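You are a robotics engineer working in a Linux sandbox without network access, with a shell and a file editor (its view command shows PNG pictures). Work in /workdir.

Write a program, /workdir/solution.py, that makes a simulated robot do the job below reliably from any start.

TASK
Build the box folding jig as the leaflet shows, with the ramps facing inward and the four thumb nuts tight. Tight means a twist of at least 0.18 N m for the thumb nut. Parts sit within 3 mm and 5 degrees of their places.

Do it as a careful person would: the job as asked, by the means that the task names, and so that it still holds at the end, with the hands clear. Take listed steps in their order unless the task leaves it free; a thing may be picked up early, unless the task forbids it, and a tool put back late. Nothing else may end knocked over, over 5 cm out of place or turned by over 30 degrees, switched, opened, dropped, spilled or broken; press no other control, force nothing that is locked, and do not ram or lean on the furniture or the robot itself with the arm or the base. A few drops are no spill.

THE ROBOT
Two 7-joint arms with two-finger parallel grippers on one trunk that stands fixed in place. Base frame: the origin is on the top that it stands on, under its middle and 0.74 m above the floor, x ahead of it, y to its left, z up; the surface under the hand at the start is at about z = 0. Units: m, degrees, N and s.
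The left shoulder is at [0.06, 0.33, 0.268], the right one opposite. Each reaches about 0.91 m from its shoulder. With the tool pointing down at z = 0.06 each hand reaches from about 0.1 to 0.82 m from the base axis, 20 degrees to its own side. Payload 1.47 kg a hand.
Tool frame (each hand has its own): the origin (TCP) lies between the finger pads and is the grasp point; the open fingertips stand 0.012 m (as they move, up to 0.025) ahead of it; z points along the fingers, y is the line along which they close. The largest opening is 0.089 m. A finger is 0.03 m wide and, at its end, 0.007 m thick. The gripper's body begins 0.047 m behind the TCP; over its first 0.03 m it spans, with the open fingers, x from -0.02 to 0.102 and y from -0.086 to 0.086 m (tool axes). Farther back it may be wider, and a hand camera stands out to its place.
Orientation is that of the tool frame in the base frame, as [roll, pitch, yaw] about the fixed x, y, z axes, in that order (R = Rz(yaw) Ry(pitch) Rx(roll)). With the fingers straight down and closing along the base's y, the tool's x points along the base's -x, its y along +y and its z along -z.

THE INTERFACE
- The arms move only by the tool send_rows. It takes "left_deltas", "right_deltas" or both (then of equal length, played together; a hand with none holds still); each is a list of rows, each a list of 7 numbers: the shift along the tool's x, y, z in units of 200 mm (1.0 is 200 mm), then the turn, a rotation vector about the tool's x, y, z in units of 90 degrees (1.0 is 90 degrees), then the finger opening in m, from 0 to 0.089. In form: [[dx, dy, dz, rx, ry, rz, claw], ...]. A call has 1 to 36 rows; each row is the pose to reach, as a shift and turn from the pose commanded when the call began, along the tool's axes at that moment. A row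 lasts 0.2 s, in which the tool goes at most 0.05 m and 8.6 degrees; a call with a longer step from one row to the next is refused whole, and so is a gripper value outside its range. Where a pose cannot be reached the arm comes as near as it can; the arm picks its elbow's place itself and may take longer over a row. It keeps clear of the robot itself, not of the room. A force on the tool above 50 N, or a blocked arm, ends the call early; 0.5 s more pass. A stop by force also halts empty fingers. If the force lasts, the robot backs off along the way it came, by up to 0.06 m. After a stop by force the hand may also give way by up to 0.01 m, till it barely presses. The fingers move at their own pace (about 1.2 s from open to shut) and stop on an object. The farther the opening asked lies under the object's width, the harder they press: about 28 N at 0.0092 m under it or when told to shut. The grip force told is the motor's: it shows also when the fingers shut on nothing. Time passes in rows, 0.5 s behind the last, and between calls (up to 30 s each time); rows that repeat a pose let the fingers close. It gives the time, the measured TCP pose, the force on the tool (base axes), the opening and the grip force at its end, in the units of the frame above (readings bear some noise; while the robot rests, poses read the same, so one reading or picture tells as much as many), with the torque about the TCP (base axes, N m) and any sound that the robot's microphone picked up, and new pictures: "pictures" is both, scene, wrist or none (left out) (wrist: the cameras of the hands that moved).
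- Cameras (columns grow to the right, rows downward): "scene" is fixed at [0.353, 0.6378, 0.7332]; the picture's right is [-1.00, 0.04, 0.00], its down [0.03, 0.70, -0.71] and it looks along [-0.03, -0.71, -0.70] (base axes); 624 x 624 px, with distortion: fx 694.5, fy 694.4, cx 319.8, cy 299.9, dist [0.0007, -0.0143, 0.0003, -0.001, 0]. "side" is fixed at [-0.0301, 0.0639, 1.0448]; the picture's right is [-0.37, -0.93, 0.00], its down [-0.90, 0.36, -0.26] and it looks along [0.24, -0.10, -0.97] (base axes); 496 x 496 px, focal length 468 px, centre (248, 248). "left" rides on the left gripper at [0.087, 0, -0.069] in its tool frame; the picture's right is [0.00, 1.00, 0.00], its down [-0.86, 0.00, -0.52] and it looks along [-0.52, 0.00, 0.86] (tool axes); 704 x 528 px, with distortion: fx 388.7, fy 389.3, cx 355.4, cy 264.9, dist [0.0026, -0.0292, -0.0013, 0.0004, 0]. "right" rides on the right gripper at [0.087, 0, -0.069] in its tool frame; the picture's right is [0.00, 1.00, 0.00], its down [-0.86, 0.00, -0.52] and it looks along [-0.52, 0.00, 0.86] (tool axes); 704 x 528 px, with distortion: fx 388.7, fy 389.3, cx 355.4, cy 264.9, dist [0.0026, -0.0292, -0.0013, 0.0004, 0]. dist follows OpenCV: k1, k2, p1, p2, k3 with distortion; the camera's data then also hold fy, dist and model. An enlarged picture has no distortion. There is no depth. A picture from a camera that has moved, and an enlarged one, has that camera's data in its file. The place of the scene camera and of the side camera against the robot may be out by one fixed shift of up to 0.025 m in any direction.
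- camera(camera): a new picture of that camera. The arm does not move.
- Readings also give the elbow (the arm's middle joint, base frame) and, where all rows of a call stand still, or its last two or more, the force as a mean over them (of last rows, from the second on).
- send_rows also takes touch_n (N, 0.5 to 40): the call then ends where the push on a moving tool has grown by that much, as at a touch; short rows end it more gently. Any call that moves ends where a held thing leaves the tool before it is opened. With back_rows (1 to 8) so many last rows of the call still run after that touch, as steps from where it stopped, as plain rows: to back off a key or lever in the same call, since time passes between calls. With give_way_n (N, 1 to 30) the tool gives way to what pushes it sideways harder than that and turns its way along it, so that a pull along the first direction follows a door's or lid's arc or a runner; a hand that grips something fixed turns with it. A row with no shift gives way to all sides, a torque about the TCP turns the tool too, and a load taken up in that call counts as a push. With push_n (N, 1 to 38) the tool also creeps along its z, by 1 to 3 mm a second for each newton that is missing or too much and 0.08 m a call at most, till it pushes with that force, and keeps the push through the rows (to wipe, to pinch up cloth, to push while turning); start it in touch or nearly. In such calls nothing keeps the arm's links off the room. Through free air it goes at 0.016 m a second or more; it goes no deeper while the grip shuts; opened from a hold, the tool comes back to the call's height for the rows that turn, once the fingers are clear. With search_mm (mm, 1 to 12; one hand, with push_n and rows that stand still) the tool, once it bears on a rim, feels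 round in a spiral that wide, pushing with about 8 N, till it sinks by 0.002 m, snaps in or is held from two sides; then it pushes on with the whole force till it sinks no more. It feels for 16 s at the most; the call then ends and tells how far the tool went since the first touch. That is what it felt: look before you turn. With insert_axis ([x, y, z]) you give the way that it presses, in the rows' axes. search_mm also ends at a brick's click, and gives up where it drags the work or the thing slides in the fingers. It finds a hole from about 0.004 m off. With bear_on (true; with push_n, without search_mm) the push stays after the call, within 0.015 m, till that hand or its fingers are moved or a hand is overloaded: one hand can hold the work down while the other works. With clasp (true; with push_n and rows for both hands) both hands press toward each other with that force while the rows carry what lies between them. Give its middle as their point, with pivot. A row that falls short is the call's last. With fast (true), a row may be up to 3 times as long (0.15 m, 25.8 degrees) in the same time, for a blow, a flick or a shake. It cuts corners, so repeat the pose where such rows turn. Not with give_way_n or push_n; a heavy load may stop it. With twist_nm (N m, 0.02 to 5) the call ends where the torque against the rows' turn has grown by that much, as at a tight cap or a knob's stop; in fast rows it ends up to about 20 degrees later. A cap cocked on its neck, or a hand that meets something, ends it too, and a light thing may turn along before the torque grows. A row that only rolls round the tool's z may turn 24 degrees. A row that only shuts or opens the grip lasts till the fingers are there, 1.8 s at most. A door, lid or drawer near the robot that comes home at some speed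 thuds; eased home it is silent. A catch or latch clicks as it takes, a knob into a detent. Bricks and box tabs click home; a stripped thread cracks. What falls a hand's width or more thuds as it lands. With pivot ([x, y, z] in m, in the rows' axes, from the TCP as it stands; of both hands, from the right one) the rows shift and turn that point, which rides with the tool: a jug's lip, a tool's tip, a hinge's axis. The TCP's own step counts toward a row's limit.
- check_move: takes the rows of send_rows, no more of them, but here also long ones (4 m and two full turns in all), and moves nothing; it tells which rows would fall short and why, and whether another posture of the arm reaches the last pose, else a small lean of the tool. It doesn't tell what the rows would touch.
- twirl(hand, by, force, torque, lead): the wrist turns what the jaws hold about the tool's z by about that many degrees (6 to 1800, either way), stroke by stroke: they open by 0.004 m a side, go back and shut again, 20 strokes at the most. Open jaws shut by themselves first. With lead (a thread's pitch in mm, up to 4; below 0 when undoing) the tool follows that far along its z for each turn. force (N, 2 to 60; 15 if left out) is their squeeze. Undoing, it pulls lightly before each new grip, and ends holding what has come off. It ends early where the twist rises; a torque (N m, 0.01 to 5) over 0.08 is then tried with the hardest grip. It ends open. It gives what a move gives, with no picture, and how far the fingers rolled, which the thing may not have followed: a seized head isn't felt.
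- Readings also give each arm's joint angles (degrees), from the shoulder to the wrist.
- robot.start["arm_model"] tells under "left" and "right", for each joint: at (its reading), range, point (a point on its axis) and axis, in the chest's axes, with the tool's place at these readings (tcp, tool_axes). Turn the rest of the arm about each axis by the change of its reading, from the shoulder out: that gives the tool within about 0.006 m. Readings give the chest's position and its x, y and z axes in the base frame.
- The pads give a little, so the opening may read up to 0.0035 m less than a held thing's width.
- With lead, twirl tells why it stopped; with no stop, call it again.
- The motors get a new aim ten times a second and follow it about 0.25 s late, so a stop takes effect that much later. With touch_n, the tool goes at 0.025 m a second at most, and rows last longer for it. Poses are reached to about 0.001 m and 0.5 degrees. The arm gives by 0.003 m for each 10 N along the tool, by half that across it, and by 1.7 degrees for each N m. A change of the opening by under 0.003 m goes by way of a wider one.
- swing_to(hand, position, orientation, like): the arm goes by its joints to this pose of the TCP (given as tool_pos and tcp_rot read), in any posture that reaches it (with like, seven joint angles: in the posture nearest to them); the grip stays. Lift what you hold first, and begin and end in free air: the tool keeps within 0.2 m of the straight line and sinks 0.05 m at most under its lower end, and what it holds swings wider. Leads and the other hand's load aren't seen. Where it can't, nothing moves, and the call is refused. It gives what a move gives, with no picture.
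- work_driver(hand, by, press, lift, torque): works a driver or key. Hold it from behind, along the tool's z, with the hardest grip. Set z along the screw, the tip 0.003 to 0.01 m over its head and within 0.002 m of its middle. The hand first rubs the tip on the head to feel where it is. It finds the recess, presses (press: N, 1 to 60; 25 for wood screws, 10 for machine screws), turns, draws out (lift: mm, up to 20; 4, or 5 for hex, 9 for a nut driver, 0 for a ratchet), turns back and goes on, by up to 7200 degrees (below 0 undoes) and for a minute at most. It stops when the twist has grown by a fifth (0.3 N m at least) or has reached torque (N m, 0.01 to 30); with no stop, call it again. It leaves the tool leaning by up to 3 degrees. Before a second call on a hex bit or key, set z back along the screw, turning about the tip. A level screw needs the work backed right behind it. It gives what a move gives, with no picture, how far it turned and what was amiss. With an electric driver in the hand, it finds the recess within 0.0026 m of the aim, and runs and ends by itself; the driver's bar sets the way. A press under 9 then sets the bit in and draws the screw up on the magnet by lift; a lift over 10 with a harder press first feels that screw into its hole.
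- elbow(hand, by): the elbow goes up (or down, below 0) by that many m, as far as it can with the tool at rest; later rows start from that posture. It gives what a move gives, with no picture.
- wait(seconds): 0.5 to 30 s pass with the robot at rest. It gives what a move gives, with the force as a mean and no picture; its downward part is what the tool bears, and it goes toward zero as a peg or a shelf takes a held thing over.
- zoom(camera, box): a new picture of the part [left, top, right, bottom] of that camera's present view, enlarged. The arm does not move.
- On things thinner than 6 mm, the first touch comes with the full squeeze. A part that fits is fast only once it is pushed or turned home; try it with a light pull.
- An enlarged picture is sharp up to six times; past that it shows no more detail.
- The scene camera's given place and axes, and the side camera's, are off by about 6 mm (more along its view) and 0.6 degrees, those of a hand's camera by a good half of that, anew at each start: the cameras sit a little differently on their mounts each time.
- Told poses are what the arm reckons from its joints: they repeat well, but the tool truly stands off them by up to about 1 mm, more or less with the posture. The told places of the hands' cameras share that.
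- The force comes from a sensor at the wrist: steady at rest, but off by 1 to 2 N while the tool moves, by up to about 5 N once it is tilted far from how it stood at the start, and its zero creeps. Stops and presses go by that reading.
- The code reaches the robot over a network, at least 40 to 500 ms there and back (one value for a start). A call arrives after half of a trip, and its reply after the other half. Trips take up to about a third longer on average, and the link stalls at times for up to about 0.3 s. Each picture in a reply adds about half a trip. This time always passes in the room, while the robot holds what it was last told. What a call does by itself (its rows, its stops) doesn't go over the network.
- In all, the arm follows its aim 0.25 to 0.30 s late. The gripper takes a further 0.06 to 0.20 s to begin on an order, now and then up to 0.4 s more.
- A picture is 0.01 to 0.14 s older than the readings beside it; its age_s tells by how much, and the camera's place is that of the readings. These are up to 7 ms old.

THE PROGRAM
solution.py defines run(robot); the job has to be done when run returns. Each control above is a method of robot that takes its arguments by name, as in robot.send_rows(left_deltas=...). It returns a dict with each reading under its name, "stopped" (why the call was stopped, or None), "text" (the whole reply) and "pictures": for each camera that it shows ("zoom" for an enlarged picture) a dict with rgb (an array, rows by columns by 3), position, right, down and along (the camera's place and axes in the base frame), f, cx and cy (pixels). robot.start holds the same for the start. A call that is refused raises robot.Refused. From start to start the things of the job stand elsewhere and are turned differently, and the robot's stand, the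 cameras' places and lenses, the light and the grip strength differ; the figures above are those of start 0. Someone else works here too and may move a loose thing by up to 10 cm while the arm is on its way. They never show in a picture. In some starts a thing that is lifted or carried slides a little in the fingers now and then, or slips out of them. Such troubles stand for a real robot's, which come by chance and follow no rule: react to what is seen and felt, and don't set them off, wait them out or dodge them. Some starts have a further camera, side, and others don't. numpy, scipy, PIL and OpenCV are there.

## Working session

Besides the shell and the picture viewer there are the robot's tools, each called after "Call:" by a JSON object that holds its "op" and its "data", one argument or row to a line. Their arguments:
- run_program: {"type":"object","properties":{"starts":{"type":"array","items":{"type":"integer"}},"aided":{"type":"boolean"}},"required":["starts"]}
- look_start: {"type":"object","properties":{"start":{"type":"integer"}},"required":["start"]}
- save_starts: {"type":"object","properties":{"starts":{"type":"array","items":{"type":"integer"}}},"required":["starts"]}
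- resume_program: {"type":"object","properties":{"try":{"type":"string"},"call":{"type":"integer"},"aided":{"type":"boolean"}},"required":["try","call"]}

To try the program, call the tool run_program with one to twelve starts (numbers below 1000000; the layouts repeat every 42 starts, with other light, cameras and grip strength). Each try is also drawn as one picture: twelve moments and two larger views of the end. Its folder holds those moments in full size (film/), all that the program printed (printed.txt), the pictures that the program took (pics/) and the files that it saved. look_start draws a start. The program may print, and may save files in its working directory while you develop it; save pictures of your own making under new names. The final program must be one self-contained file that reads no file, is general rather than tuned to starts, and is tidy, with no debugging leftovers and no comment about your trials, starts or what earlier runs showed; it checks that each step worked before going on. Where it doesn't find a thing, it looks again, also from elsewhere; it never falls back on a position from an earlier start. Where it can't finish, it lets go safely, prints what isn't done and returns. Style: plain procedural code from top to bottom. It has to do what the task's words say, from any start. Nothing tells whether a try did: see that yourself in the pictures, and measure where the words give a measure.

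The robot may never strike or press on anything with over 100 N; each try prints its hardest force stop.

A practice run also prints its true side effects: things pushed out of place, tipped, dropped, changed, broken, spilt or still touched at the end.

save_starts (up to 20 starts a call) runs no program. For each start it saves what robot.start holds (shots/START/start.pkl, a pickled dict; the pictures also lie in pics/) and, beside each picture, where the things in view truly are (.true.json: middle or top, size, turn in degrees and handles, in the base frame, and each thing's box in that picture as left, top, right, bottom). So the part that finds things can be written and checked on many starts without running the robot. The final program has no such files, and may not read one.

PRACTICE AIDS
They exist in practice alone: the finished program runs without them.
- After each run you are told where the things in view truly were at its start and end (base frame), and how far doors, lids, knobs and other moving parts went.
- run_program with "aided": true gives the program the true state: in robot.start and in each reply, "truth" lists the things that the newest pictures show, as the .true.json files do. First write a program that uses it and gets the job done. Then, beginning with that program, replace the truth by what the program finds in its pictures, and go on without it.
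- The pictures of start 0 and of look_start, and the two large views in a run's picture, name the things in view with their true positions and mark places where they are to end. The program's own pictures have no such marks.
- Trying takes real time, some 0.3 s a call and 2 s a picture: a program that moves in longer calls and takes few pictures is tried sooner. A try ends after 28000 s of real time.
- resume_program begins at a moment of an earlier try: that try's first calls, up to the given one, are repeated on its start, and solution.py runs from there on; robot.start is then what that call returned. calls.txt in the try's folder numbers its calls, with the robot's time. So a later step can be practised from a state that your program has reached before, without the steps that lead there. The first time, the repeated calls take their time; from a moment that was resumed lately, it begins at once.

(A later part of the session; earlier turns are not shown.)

```bash
cd /workdir && wc -l src/*.py && cat mk.sh && cat dev/guard.py && cat src/1_shapes.py
```

```text
  257 src/1_shapes.py
  317 src/2_motion.py
  188 src/3_seeing.py
  259 src/4_finding.py
  131 src/5_grips.py
  497 src/6_job.py
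 1649 total
#!/bin/bash
# mk.sh limit extra...
L=$1; shift
cat src/*.py > solution.py; sed "s/LIMIT_S/$L/" dev/guard.py >> solution.py; for f in "$@"; do cat $f >> solution.py; done
python3 -m py_compile solution.py; grep -nE "^ *while " solution.py


# ---- dev only
import time as _time, pickle as _pickle, traceback as _tb
np.set_printoptions(precision=1,suppress=True,linewidth=200)
_T0=_time.time(); _LIMIT=LIMIT_S; _LOG=open('log.txt','w')
def _log(*a): print(*a,file=_LOG,flush=True)
def _lite(job):
    d={k:v for k,v in vars(job).items() if k!='robot'}
    d['reading']={x:y for x,y in job.reading.items() if x not in('pictures','truth')}
    d['parts']=[SimpleNamespace(**{**vars(p),'views':[]}) for p in job.parts]; return d
_begin=begin
def begin(robot):
    global _T0
    _T0=_time.time(); return _begin(robot)
_call=call
def call(job,name,**a):
    if _time.time()-_T0>_LIMIT: _log('DEV TIME BUDGET'); raise SystemExit('dev time budget')
    t=_time.time()
    try: r=_call(job,name,**a)
    except job.robot.Refused as e:
        _log('#%d REFUSED'%job.calls,name,np.array(a.get('position',0))*1000,np.round(a.get('like',0)),str(e)[:200]); raise
    hand=a.get('hand') or ('left' if 'left_deltas' in a else 'right')
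    if name in('camera','zoom'):
        c=dict(list(r['pictures'].values())[0]); c['rgb']=cv2.imencode('.jpg',c['rgb'],[1,96,cv2.IMWRITE_JPEG_SAMPLING_FACTOR,cv2.IMWRITE_JPEG_SAMPLING_FACTOR_444])[1]
        _pickle.dump(dict(pic=c,args=a,truth=r.get('truth'),job=_lite(job)),open('v%04d.pkl'%job.calls,'wb'))
        _log('#%d %s %s [%.1f/%d]'%(job.calls,name,a['camera'],_time.time()-t,_time.time()-_T0))
    elif hand+'_tool_pos' in r:
        extra=[l[:170] for l in r['text'].split('\n') if not l.startswith(('time','left_','right_','chest','left j','right j','head'))]
        off=' off %d'%np.abs(np.array(a['like'])-r[hand+'_joint angles']).max() if 'like' in a else ''
        _log('#%d %s %s t=%s'%(job.calls,name[:5],hand[0],r['time']),np.round(np.array(r[hand+'_tool_pos'])*1000,1).tolist(),r[hand+'_tcp_rot'],'F',r[hand+'_ft_force'],'Tz',r[hand+'_ft_torque'][2],'w %.1f'%(1000*r[hand+'_width']),('q %s%s'%(np.round(r[hand+'_joint angles']).astype(int).tolist(),off) if off else ''),'!%s'%extra if extra else '','[%d]'%(_time.time()-_T0))
    return r
def _ps(job,p):
    P=pose_of(job,p); return '%s%s y%.0f t%.0f%s%s'%(p.kind[:2],middle_of(p.kind,P),yaw_of(P),tilt_of(P),' in '+p.hand[0] if p.hand else '',' seat%d'%p.seat if p.seat is not None else '')
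def _wrap(name,pre=None,post=None):
    f=globals()[name]
    def g(job,*a,**k):
        if pre: _log('>',name,pre(job,*a,**k))
        r=f(job,*a,**k)
        if post:
            s=post(r,job,*a,**k)
            if s: _log('  <',name,s)
        return r
    globals()[name]=g
_wrap('survey',None,lambda r,job:'base %s %.1f '%(job.base[:3,3],yaw_of(job.base))+str([difference(np.eye(4),m) for m in job.mounts.values()])+'; '.join(_ps(job,p)+' q%.2f'%p.quality for p in job.parts))
_wrap('pick_up',lambda job,p,w,t:_ps(job,p)+' %s cost %.1f grip %.1f'%(w.hand,w.cost,w.grip.cost),lambda r,job,p,*a:'' if p.hand else 'FAILED')
_wrap('locate',None,lambda r,job,v,p,g,*a,**k:'%s %s q%.2f %s'%(p.kind[:2],'held' if p.hand else 'loose' if p.seat is None else 'seat',r[1],difference(g[0],r[0])) if len(v)<3 and not p.hand else '')
_wrap('fit',None,lambda r,job,v,kind,g,*a,**k:'base s%.2f %s'%(r[1],difference(g,r[0])[[0,1,2,5]]) if kind=='base' else '')
_wrap('check_seat',None,lambda r,job,p,v:'' if r else 'NOT SEATED')
_ch=check_hold
def check_hold(job,p):
    b=p.pose; r=_ch(job,p); _log('  < hold',('q%.2f %s %.1f'%(p.quality,middle_of(p.kind,p.pose)-middle_of(p.kind,b),apart(b,p.pose)[1])+(' SLID' if np.linalg.norm(middle_of(p.kind,p.pose)-middle_of(p.kind,b))>3 or apart(b,p.pose)[1]>4 else '')) if r else 'SLIPPED'); return r
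_wrap('look_again',None,lambda r,job,h,p:_ps(job,p) if r else 'GONE')
_wrap('sink_onto',None,lambda r,job,h,g:'%s %s'%('ok' if (tool_pose(job,h)-g)[2,3]<2.5 else 'STUCK',(tool_pose(job,h)-g)[:3,3]))
for _n in('put_aside','hand_over','tighten','fit_in_place'): _wrap(_n,lambda job,p,*a:_ps(job,p))
for _n in('search','find_base_again'): _wrap(_n,lambda job,*a:'SEARCH %s'%(a,))
_wrap('square_up',None,lambda r,*a:'SQUARED' if r else '')
_wrap('inspect',lambda job,k:str(list(k)))
_wrap('travel',None,lambda r,job,h,g,*a,**k:'' if r else 'NOTRAVEL %s %s'%(h,g.round()))
_run=run
def run(robot):
    try: _run(robot); _log('END',int(_time.time()-_T0))
    except Exception: _log('CRASH',_tb.format_exc()); print('CRASH')
"""Builds the box folding jig: long fences, short fences, corner clamps, thumb nuts.

Lengths are in millimetres and angles in degrees. A pose is a 4 x 4 matrix.
"""
from itertools import product
from types import SimpleNamespace

import cv2
import numpy as np
from scipy.optimize import least_squares
from scipy.spatial import ConvexHull
from scipy.spatial.transform import Rotation

HANDS = ("left", "right")
OTHER = {"left": "right", "right": "left"}
PARTS = {"long fence": 2, "short fence": 2, "clamp": 4, "nut": 4}
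CORNERS = ((1, 1), (-1, 1), (-1, -1), (1, -1))

BOARD_TOP = 8.0
DECK = 28.0
PIN_TOP = 42.0
CLAMP_SEAT = 44.0
THREAD_START = 64.0
STUD_TOP = 72.0
THREAD_LENGTH = 8.0
THREAD_PITCH = 1.25
NUT_TORQUE = 0.26

CAMERA_IN_TOOL = np.array([87.0, 0.0, -69.0])
CAMERA_LEAN = 31.0
WIDE_OPEN = 89.0
PARK_POSTURE = np.array([-40.0, -35.0, 0.0, 125.0, 0.0, 90.0, 0.0])
MOST_CALLS = 1500


class GiveUp(Exception):
    """The job cannot be finished."""


# ---------------------------------------------------------------- poses

def frame(shift=(0, 0, 0), turn=(0, 0, 0)):
    pose = np.eye(4)
    pose[:3, :3] = cv2.Rodrigues(np.radians(np.asarray(turn, float)))[0]
    pose[:3, 3] = shift
    return pose


def spin(angle):
    return frame(turn=(0, 0, angle))


def raised(pose, height):
    return frame((0, 0, height)) @ pose


def inverse(pose):
    return np.linalg.inv(pose)


def apply(pose, points):
    return np.asarray(points, float) @ pose[:3, :3].T + pose[:3, 3]


def difference(start, end):
    """Shift and turn that lead from one pose to another, in the axes of the first."""
    step = inverse(start) @ end
    return np.r_[step[:3, 3], Rotation.from_matrix(step[:3, :3]).as_rotvec(degrees=True)]


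def apart(start, end):
    step = difference(start, end)
    return np.linalg.norm(step[:3]), np.linalg.norm(step[3:])


def tilt_of(pose):
    return np.degrees(np.arccos(np.clip(pose[2, 2], -1, 1)))


def yaw_of(pose):
    return np.degrees(np.arctan2(pose[1, 0], pose[0, 0]))


def unit(vectors):
    return vectors / (np.linalg.norm(vectors, axis=-1, keepdims=True) + 1e-12)


POINT_DOWN = frame(turn=(180, 0, 0))


# ---------------------------------------------------------------- shapes

def solid(corners):
    """A convex body as its corners and its bounding planes."""
    corners = np.array(corners, float)
    return corners, np.unique(ConvexHull(corners).equations.round(6) + 0.0, axis=0)


def block(x_span, y_span, z_span):
    return solid(list(product(x_span, y_span, z_span)))


def drum(x, y, radius, z_span, sides=12):
    return solid([(x + radius * np.cos(a), y + radius * np.sin(a), z)
                  for a in np.arange(sides) * 2 * np.pi / sides for z in z_span])


def placed(solids, pose):
    return [(apply(pose, corners), planes @ inverse(pose)) for corners, planes in solids]


def edge(*corners, step=2.5):
    """Points along a chain of straight edges, each followed by its direction."""
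    rows = []
    for start, end in zip(np.array(corners[:-1], float), np.array(corners[1:], float)):
        count = max(2, int(np.linalg.norm(end - start) / step) - 1)
        rows += [np.r_[start + (end - start) * (k + 1) / (count + 1), unit(end - start)]
                 for k in range(count)]
    return np.array(rows)


def outline(corners, z, step=2.5):
    return edge(*[(x, y, z) for x, y in [*corners, corners[0]]], step=step)


def ring(x, y, z, radius, count):
    a = np.arange(count) * 2 * np.pi / count
    return np.c_[x + radius * np.cos(a), y + radius * np.sin(a), np.full(count, z),
                 -np.sin(a), np.cos(a), np.zeros(count)]


def shape(solids, edges, posts=(), roughness=0.12):
    """Posts are upright cylinders (x, y, radius, foot, top) whose outline depends on the view."""
    corners = np.vstack([body[0] for body in solids])
    middle = (corners.min(0) + corners.max(0)) / 2
    return SimpleNamespace(solids=solids, edges=np.vstack(edges), posts=posts, corners=corners,
                           middle=middle, roughness=roughness)


def fence_shape(half, height):
    """Origin under the middle of the foot; the ramp faces -y."""
    body = half - 19
    profile = [(15, 16), (15, height), (-1, height), (-15, height - 15), (-15, 16)]
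    edges = [outline([(half * sx, 15 * sy) for sx, sy in CORNERS], 0, 3.5)]
    edges += [edge((-body, y, z), (body, y, z), step=3.5) for y, z in profile[1:4]]
    for end in (-1, 1):
        edges.append(edge(*[(end * body, y, z) for y, z in profile + profile[:1]]))
        edges.append(edge((end * body, -15, 16), (end * half, -15, 16),
                          (end * half, 15, 16), (end * body, 15, 16)))
        edges += [edge((end * half, y, 0), (end * half, y, 16)) for y in (-15, 15)]
        edges.append(ring(end * (half - 10), 0, 16, 4.75, 16))
    return shape([block((-half, half), (-15, 15), (0, 16)),
                  solid([(x, y, z) for x in (-body, body)
                         for y, z in profile[1:4] + [(-15, 0), (15, 0)]])], edges)


def clamp_shape(half=11.75, arm=41.75):
    """Origin under the hole; the arms run along -x and -y."""
    plan = [(half, half), (-arm, half), (-arm, -half), (-half, -half), (-half, -arm), (half, -arm)]
    edges = [outline(plan, 0), outline(plan, 12), ring(0, 0, 12, 4.85, 20)]
    edges += [edge((x, y, 0), (x, y, 12)) for x, y in plan]
    return shape([block((-arm, half), (-half, half), (0, 12)), block((-half, half), (-arm, half), (0, 12))], edges)


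def nut_shape():
    """A knurled disc on a low boss."""
    edges = [ring(0, 0, 3.8, 14.5, 79), ring(0, 0, 14, 14.5, 79), ring(0, 0, 14, 4.2, 28)]
    return shape([drum(0, 0, 14.6, (3.8, 14), 36), drum(0, 0, 8, (0, 4))], edges, [(0, 0, 14.85, 4, 14)], 0.4)


def base_shape():
    """Origin on the table under the middle; x runs along the long fences."""
    solids = [block((-130, 130), (-110, 110), (0, DECK - 0.7))]
    edges = [outline([(130 * sx, 110 * sy) for sx, sy in CORNERS], DECK - 0.7, 6),
             outline([(80 * sx, 60 * sy) for sx, sy in CORNERS], DECK + 1.2, 3)]
    posts = []
    for sx, sy in CORNERS:
        for x, y in ((65 * sx, 78 * sy), (98 * sx, 45 * sy)):
            solids.append(drum(x, y, 4, (DECK, PIN_TOP), 6))
            edges.append(ring(x, y, PIN_TOP, 2.8, 8))
        x, y = 101 * sx, 81 * sy
        solids += [drum(x, y, 12, (DECK, CLAMP_SEAT)), drum(x, y, 3.9, (CLAMP_SEAT, STUD_TOP), 8)]
        edges += [ring(x, y, CLAMP_SEAT, 11.9, 16), ring(x, y, STUD_TOP, 3, 10)]
        posts.append((x, y, 3.95, CLAMP_SEAT + 4, STUD_TOP - 2))
    return shape(solids, edges, posts, roughness=0.2)


def board_shape():
    return shape([block((-140, 140), (-90, 90), (0, BOARD_TOP))],
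                 [outline([(140 * sx, 90 * sy) for sx, sy in CORNERS], z, 8) for z in (0, BOARD_TOP)],
                 roughness=0.6)


SHEET = frame(turn=(0, -60, 0))
DRAWINGS = [(193, 150, 28, 40), (193, 50, 28, 40), (193, -50, 28, 40), (193, -150, 28, 40),
            (57, 150, 28, 40), (75, 25, 45, 62), (71, -127, 58, 70), (291, 78, 14, 130)]


def leaflet_shape():
    """Origin under the sheet's lower edge. In the frame SHEET, x runs up the sheet; DRAWINGS are
    the middles and half sizes of what is printed there."""
    edges = [edge(*apply(SHEET, [(x + dx * sx, y + dy * sy, 0) for sx, sy in CORNERS + CORNERS[:1]]), step=8)
             for x, y, dx, dy in ((157, 0, 151, 210), (71, -127, 51, 61))]
    return shape([solid([(x, y, z) for x, z in ((0, 0), (196, 0), (160, 267), (154, 267))
                         for y in (-210, 210)])], edges, roughness=1.0)


SHAPES = {"long fence": fence_shape(75, 52), "short fence": fence_shape(55, 44), "clamp": clamp_shape(),
          "nut": nut_shape(), "base": base_shape(), "board": board_shape(), "leaflet": leaflet_shape()}

SEATS = {
    "long fence": [frame((0, 78, DECK)), frame((0, -78, DECK), (0, 0, 180))],
    "short fence": [frame((98, 0, DECK), (0, 0, -90)), frame((-98, 0, DECK), (0, 0, 90))],
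    "clamp": [frame((101 * sx, 81 * sy, CLAMP_SEAT), (0, 0, 90 * k))
              for k, (sx, sy) in enumerate(CORNERS)],
    "nut": [frame((101 * sx, 81 * sy, THREAD_START)) for sx, sy in CORNERS],
}

TRUNK = [block((-110, 75), (-28, 28), (85, 112)), drum(0, 0, 50, (0, 85)),
         solid([(x + dx, dy, z) for x, z in ((0, 112), (-110, 760)) for dx, dy in product((-18, 18), repeat=2)])]
TRUNK += [drum(60, y, radius, (0, top)) for y in (-330, 330) for radius, top in ((66, 14), (46, 200))]

# The wall ahead, its shelf and the wall to the left, from the corner where they meet the table.
ROOM = [block((0, 300), (-2500, 300), (0, 1500)), block((-260, 0), (-2500, 0), (740, 1500)),
        block((-2000, 0), (0, 300), (0, 1500))]


def fingertip_lead(opening):
    """How far the fingertips stand ahead of the TCP; the fingers swing on 55 mm links."""
    return np.sqrt(55 ** 2 - (opening / 2 - 9) ** 2) - 30


FINGER_PROFILE = ((0, 7), (6, 7), (12, 11), (21, 11), (30, 12), (38, 16), (47, 24), (56, 34), (70, 42))


def finger_points(opening):
    """Points on both fingers and their links, in the tool frame."""
    return np.array([(x, side * (opening / 2 + share * thick), fingertip_lead(opening) - back)
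                     for side in (-1, 1) for back, thick in FINGER_PROFILE
                     for share in (0, 1) for x in (-15, -5, 5, 15)])


HAND_BALLS = np.array([(0, y, -66, 21) for y in (-48, -24, 0, 24, 48)]
                      + [(0, y, z, 39) for y in (-16, 16) for z in (-100, -125)]
                      + [(0, 0, z, 44) for z in (-155, -185, -215, -245, -270)]
                      + [(89, 0, -76, 24), (68, 0, -98, 20), (46, 0, -115, 20)], float)

# Balls that cover an arm: the place along the link, the place along its joint's axis, the radius.
COLUMN_BALLS = ((200, 0, 48), (130, 0, 48), (65, 0, 56))
UPPER_ARM_BALLS = ((0, 0, 66), (0, 62, 54), (85, 62, 52), (150, 0, 58), (150, 55, 50), (220, 0, 56))
ELBOW_BALLS = ((0, -50, 56), (0, 32, 56))
FOREARM_BALLS = ((290, 0, 58), (230, 0, 50), (170, -15, 48))
WRIST_BALLS = ((115, -45, 42), (60, -50, 44), (0, -40, 54), (0, 35, 54))
ELBOW = len(COLUMN_BALLS + UPPER_ARM_BALLS)
WRIST = ELBOW + len(ELBOW_BALLS + FOREARM_BALLS)
HAND = WRIST + len(WRIST_BALLS)
OWN_MARGIN = 10.0
```

```bash
cd /workdir && cat src/2_motion.py
```

```text
# ---------------------------------------------------------------- the arms and their room

def read_arm(start, hand):
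    model = start["arm_model"][hand]
    chest = 1000 * np.array(start["chest position"])
    tool = frame(1000 * np.array(model["tcp"]) + chest)
    tool[:3, :3] = Rotation.from_matrix(np.array(model["tool_axes"]).T).as_matrix()
    axes = unit(np.array(model["axis"], float))
    limits = np.array(model["range"], float)
    return SimpleNamespace(at=np.array(model["at"]), low=limits[:, 0] + 3, high=limits[:, 1] - 3,
                           points=1000 * np.array(model["point"]) + chest, axes=axes, tool=tool, side=np.sign(axes[0, 2]),
                           skews=np.array([np.cross(np.eye(3), axis) for axis in axes]))


def arm_at(arm, postures):
    """Tool poses, joint points and joint axes for a batch of postures."""
    angles = np.radians(np.atleast_2d(postures) - arm.at)[..., None, None]
    turns = np.eye(3) + np.sin(angles) * arm.skews + (1 - np.cos(angles)) * (arm.skews @ arm.skews)
    links = np.tile(np.eye(4), (len(angles), 7, 1, 1))
    links[..., :3, :3] = turns
    links[..., :3, 3] = arm.points - np.einsum("njab,jb->nja", turns, arm.points)
    for joint in range(1, 7):
        links[:, joint] = links[:, joint - 1] @ links[:, joint]
    points = np.einsum("njab,jb->nja", links[..., :3, :3], arm.points) + links[..., :3, 3]
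    return links[:, 6] @ arm.tool, points, np.einsum("njab,jb->nja", links[..., :3, :3], arm.axes)


def solve_arm(arm, targets, seeds, rounds=14, free_wrist=0):
    """Postures near the seeds that put the tool at the targets, and which of them do."""
    targets, postures = np.array(targets), np.array(seeds, float)
    for turn in range(rounds):
        tools, points, axes = arm_at(arm, postures)
        twist = Rotation.from_matrix(targets[:, :3, :3] @ tools[:, :3, :3].transpose(0, 2, 1))
        error = np.c_[targets[:, :3, 3] - tools[:, :3, 3], 250 * twist.as_rotvec()]
        levers = np.concatenate([np.cross(axes, tools[:, None, :3, 3] - points), 250 * axes], axis=2)
        damping = (25 + 0.02 * (error ** 2).sum(1))[:, None, None] * np.eye(6)
        for _ in range(2):
            pull = np.linalg.solve(levers.transpose(0, 2, 1) @ levers + damping, error[..., None])
            step = np.degrees(levers @ pull)[..., 0]
            levers[((postures <= arm.low) & (step < 0)) | ((postures >= arm.high) & (step > 0))] = 0
        postures += step * np.minimum(1, 25 / (np.abs(step).max(1, keepdims=True) + 1e-9))
        if turn < free_wrist:
            rest = np.degrees((twist.as_rotvec() * axes[:, 6]).sum(1))
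            postures[:, 6] = (postures[:, 6] + 0.6 * rest + 180) % 360 - 180
        postures = np.clip(postures, arm.low, arm.high)
    return postures, np.linalg.norm(error, axis=1) < 1


def arm_balls(arm, postures):
    """Centres and radii of balls that cover the arm from its foot to its hand, without the fingers."""
    tools, points, axes = arm_at(arm, postures)
    links = ((1, np.array((0, 0, -1)), COLUMN_BALLS), (1, arm.side * axes[:, 2], UPPER_ARM_BALLS),
             (3, 0, ELBOW_BALLS), (5, -arm.side * axes[:, 4], FOREARM_BALLS + WRIST_BALLS))
    centres = [points[:, joint] + along * direction + aside * arm.side * axes[:, joint]
               for joint, direction, balls in links for along, aside, _ in balls]
    radii = [radius for _, _, balls in links for _, _, radius in balls]
    return np.hstack([np.stack(centres, axis=1), spread(tools, HAND_BALLS[:, :3])]), np.r_[radii, HAND_BALLS[:, 3]]


def gap_to(solids, points, radii=0.0):
    """Least distance from the solids for each batch of points or balls, counted up to 40 mm."""
    radii = np.broadcast_to(radii, points.shape[1:2])
    low, high = points.min(1) - radii.max() - 40, points.max(1) + radii.max() + 40
    gaps = np.full(len(points), 40.0)
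    for corners, planes in solids:
        near = ((low < corners.max(0)) & (high > corners.min(0))).all(1)
        if near.any():
            distance = (points[near] @ planes[:, :3].T + planes[:, 3]).max(2) - radii
            gaps[near] = np.minimum(gaps[near], distance.min(1))
    return gaps


def spread(poses, points):
    poses = np.asarray(poses)
    return np.einsum("nab,kb->nka", poses[:, :3, :3], points) + poses[:, None, :3, 3]


def pose_of(job, part):
    if part.hand:
        return tool_pose(job, part.hand) @ part.pose
    return part.pose if part.seat is None else job.base @ part.pose


def obstacles(job, without=None):
    solids = TRUNK + placed(ROOM, frame(job.corner)) + job.leaflet + job.boards
    if job.base is not None:
        solids = solids + placed(SHAPES["base"].solids, job.base)
    for part in job.parts:
        if part is not without:
            solids = solids + placed(SHAPES[part.kind].solids, pose_of(job, part))
    return solids


def held_by(job, hand):
    return next((part for part in job.parts if part.hand == hand), None)


def ball_gap(first, first_radii, second, second_radii):
    distance = np.linalg.norm(first[:, :, None] - second[:, None], axis=3)
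    return (distance - first_radii[:, None] - second_radii).min((1, 2))


def arm_gaps(job, hand, postures, solids, other_posture):
    """Room between the arm (without its fingers) and the solids, the table, itself and the other arm."""
    centres, radii = arm_balls(job.arms[hand], postures)
    gaps = [gap_to(solids, centres[:, ELBOW:], radii[ELBOW:]), (centres[:, ELBOW:, 2] - radii[ELBOW:]).min(1),
            ball_gap(centres[:, WRIST:], radii[WRIST:], centres[:, :ELBOW - 1], radii[:ELBOW - 1]) - OWN_MARGIN]
    if other_posture is not None:
        other, _ = arm_balls(job.arms[OTHER[hand]], other_posture)
        gaps.append(ball_gap(centres, radii, other, radii) - OWN_MARGIN)
    return np.array(gaps)


def strain(arm, postures):
    """How awkward postures are: near the joints' limits, twisted, or stretched out."""
    room = np.minimum(postures - arm.low, arm.high - postures)
    return ((np.clip(1 - room / 18, 0, 1) ** 2).sum(1) * 2 + np.abs(postures[:, [2, 4]]).sum(1) / 70
            + np.clip((55 - postures[:, 3]) / 12, 0, None) + np.clip((-60 - postures[:, 1]) / 15, 0, None))


def reach_options(job, hand, entries, ends, solids, other_posture=PARK_POSTURE):
    """For each pair of poses: cost and entry posture of the best way to go straight between them."""
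    arm, count = job.arms[hand], len(entries)
    if not count:
        return np.zeros(0), np.zeros((0, 7))
    entries, ends = np.array(entries), np.array(ends)
    offset = entries[:, :3, 3] - 200 * entries[:, :3, 2] - arm.points[0]
    bearing = np.degrees(np.arctan2(offset[:, 1], offset[:, 0])) * arm.side
    styles = np.array([(0, -10, 0, 125, 0, 60, 0), (-45, -10, 50, 135, 10, 55, 0),
                       (45, -10, -50, 135, -10, 55, 0), (-95, 45, 105, 160, -65, 50, 0),
                       (95, 45, -105, 160, 65, 50, 0), (0, 20, 0, 165, 140, 10, 0),
                       (0, 20, 0, 165, -140, 10, 0)], float)
    seeds = np.tile(styles, (count, 1, 1))
    seeds[..., 0] += bearing[:, None]
    first, good = solve_arm(arm, entries.repeat(len(styles), 0), seeds.reshape(-1, 7), 28, 12)
    last, arrives = solve_arm(arm, ends.repeat(len(styles), 0), first, 9)
    good &= arrives & (np.abs(last - first).max(1) < 50)
    costs = np.full(len(good), np.inf)
    if good.any():
        gap = np.minimum(arm_gaps(job, hand, first[good], solids, other_posture),
                         arm_gaps(job, hand, last[good], solids, other_posture)).min(0)
        cost = (np.maximum(strain(arm, first[good]), strain(arm, last[good]))
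                + np.abs(first[good] - posture_of(job, hand)).max(1) / 150
                + 4 * np.clip(1 - gap / 30, 0, 1) ** 2)
        costs[good] = np.where(gap > 4, cost, np.inf)
    for refused_hand, posture in job.refused:
        if refused_hand == hand:
            costs[np.abs(first - posture).max(1) < 12] += 30
    best = costs.reshape(count, -1).argmin(1) + np.arange(count) * len(styles)
    return costs[best], first[best]


# ---------------------------------------------------------------- moving

def call(job, name, **arguments):
    job.calls += 1
    if job.calls == MOST_CALLS:
        raise GiveUp("too many attempts were needed")
    reply = getattr(job.robot, name)(**arguments)
    if "left_tool_pos" in reply:
        job.reading = reply
    return reply


def tool_pose(job, hand):
    pose = frame(1000 * np.array(job.reading[hand + "_tool_pos"]))
    pose[:3, :3] = Rotation.from_euler("xyz", job.reading[hand + "_tcp_rot"], degrees=True).as_matrix()
    return pose


def posture_of(job, hand):
    return np.array(job.reading[hand + "_joint angles"], float)


def opening_of(job, hand):
    return 1000 * job.reading[hand + "_width"]


def send(job, hand, steps, **options):
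    """Plays shifts and turns from the present aim and keeps track of the new aim."""
    rows = [[*(np.asarray(step) / [200, 200, 200, 90, 90, 90]).tolist(), float(job.claw[hand]) / 1000]
            for step in steps]
    reply = call(job, "send_rows", **{hand + "_deltas": rows}, **options)
    job.aim[hand] = job.aim[hand] @ frame(steps[-1][:3], steps[-1][3:])
    shift, turn = apart(job.aim[hand], tool_pose(job, hand))
    arrived = not reply["stopped"] and shift < 3 and turn < 2
    if not arrived or "push_n" in options:
        job.aim[hand] = tool_pose(job, hand)
    return arrived


def glide(job, hand, target, stride=25.0, **options):
    """Moves the tool straight to a pose and tells whether it got there."""
    whole = difference(job.aim[hand], target)
    count = np.ceil(max(np.linalg.norm(whole[:3]) / stride, np.linalg.norm(whole[3:]) / 7))
    count = int(np.clip(count, 1, 35))
    return send(job, hand, [whole * min(1, (k + 1) / count) for k in range(count + 1)], **options)


def set_claw(job, hand, opening):
    if job.claw[hand] != min(opening, WIDE_OPEN):
        job.claw[hand] = min(opening, WIDE_OPEN)
        send(job, hand, np.zeros((2, 6)))


def between(start, end):
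    count = int(np.abs(end - start).max() / 3) + 2
    return np.linspace(start, end, count)


def swing_gaps(job, hand, postures, solids):
    """The least of each of the arm's gaps over some postures, and the same for its fingers and its load."""
    points = finger_points(opening_of(job, hand))[::3]
    load = held_by(job, hand)
    if load:
        points = np.vstack([points, apply(load.pose, SHAPES[load.kind].edges[::4, :3])])
    points = spread(arm_at(job.arms[hand], postures)[0], points)
    return np.r_[gap_to(solids, points).min(), points[..., 2].min(),
                 arm_gaps(job, hand, postures, solids, posture_of(job, OTHER[hand])).min(1)]


def routes(job, hand, goal):
    """Yields chains of postures that lead clear of everything to the goal, plain ones first."""
    arm, start = job.arms[hand], posture_of(job, hand)
    solids, ends = obstacles(job, held_by(job, hand)), np.array([start, goal])
    margins = np.minimum(18, swing_gaps(job, hand, ends, solids) - 2)
    tools = arm_at(arm, ends)[0]
    firsts, lasts = [[]], [[]]
    for shift in ((0, 0, 60), (0, 0, 140), (-70, 0, 100), (70, 0, 100), (70, 0, 20), (0, 0, 230)):
        postures, reached = solve_arm(arm, frame(shift) @ tools, ends)
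        for detours, posture, good in zip((firsts, lasts), postures, reached & (tools[:, 2, 3] + shift[2] < 430)):
            detours += [[posture]] * int(good)
    middles = [[]] + [[np.r_[bearing, PARK_POSTURE[1:6], (start[6] + goal[6]) / 2]]
                      for bearing in ((start[0] + goal[0]) / 2, start[0], goal[0], 0)]
    chains = [np.array([start, *first, *middle, *last, goal]) for first, middle, last in product(firsts, middles, lasts)]
    passable = {}
    for chain in sorted(chains, key=lambda chain: (np.abs(np.diff(chain[:, :6], axis=0)).max(1) + 10).sum()):
        for a, b in zip(chain, chain[1:]):
            if (*a, *b) not in passable:
                downward = arm_at(arm, between(a, b))[0][:, 2, 2].max() < max(-0.25, tools[:, 2, 2].max() + 0.1)
                passable[(*a, *b)] = downward and (swing_gaps(job, hand, between(a, b), solids) >= margins).all()
            if not passable[(*a, *b)]:
                break
        else:
            yield chain


def legs(job, hand, start, end, depth=0):
    """Cuts a swing into pieces in which the tool stays near the straight line and a load tips little."""
    tools = arm_at(job.arms[hand], np.linspace(start, end, 9))[0]
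    path, tips = tools[:, :3, 3], held_by(job, hand) and (tools[:, 2, :3] @ tools[0, 2, :3]).min() < 0.88
    bow = np.linalg.norm(path - np.linspace(path[0], path[-1], 9), axis=1).max()
    sag = min(path[0, 2], path[-1, 2]) - path[:, 2].min()
    if depth >= 3 or (bow < 90 and sag < 25 and np.abs(end - start)[:6].max() < 100 and not tips):
        return [end]
    middle = (start + end) / 2
    return legs(job, hand, start, middle, depth + 1) + legs(job, hand, middle, end, depth + 1)


def swing(job, hand, posture, pose=None):
    pose = arm_at(job.arms[hand], posture)[0][0] if pose is None else pose
    try:
        reply = call(job, "swing_to", hand=hand, position=(pose[:3, 3] / 1000).tolist(), like=posture.tolist(),
                     orientation=Rotation.from_matrix(pose[:3, :3]).as_euler("xyz", degrees=True).tolist())
    except job.robot.Refused:
        return False
    arrived = not reply["stopped"] and apart(pose, tool_pose(job, hand))[0] < 4
    job.aim[hand] = pose if arrived else tool_pose(job, hand)
    return arrived and not has_slipped(job, hand)


def has_slipped(job, hand):
    part = held_by(job, hand)
    return part is not None and opening_of(job, hand) < 9


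def travel(job, hand, goal, pose=None, clear_other=True):
    """Takes the arm through free air to a posture; the other arm makes way if it has to."""
    other = OTHER[hand]
    mine, radii = arm_balls(job.arms[hand], between(posture_of(job, hand), goal))
    theirs, _ = arm_balls(job.arms[other], posture_of(job, other))
    crowded = clear_other and ball_gap(mine, radii, theirs, radii).min() < 90
    chain = None if crowded else next(routes(job, hand, goal), None)
    if chain is None and clear_other:
        park(job, other)
        chain = next(routes(job, hand, goal), None)
    if chain is not None:
        stops = [stop for a, b in zip(chain, chain[1:]) for stop in legs(job, hand, a, b)]
        if all(swing(job, hand, stop) for stop in stops[:-1]) and swing(job, hand, goal, pose):
            return True
    if not has_slipped(job, hand):
        job.refused.append((hand, goal))
    return False


def park(job, hand):
    now = posture_of(job, hand)
    goal = np.r_[PARK_POSTURE[:6], np.clip(now[6], -150, 150)]
    return np.abs(now - goal).max() < 12 or travel(job, hand, goal, clear_other=False)


def go_and_face(job, hands, point, distance, leans=(8, 20), bearings=range(0, 360, 30)):
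    """Points a hand's camera at a point from above and returns that hand, or None."""
    sight = frame(CAMERA_IN_TOOL, (0, -CAMERA_LEAN, 0)) @ frame((0, 0, distance))
    poses = [frame(point, (0, 0, bearing)) @ POINT_DOWN @ frame(turn=(0, -lean, 0)) @ inverse(sight)
             for lean in leans for bearing in bearings]
    choices = []
    for hand in hands:
        costs, postures = reach_options(job, hand, poses, poses, obstacles(job, held_by(job, hand)))
        costs += np.repeat(np.arange(len(leans)), len(bearings))
        choices += [(cost, hand, posture, pose) for cost, posture, pose in zip(costs, postures, poses) if cost < 20]
    for _, hand, posture, pose in sorted(choices, key=lambda choice: choice[0])[:3]:
        if travel(job, hand, posture, pose):
            return hand
    return None
```

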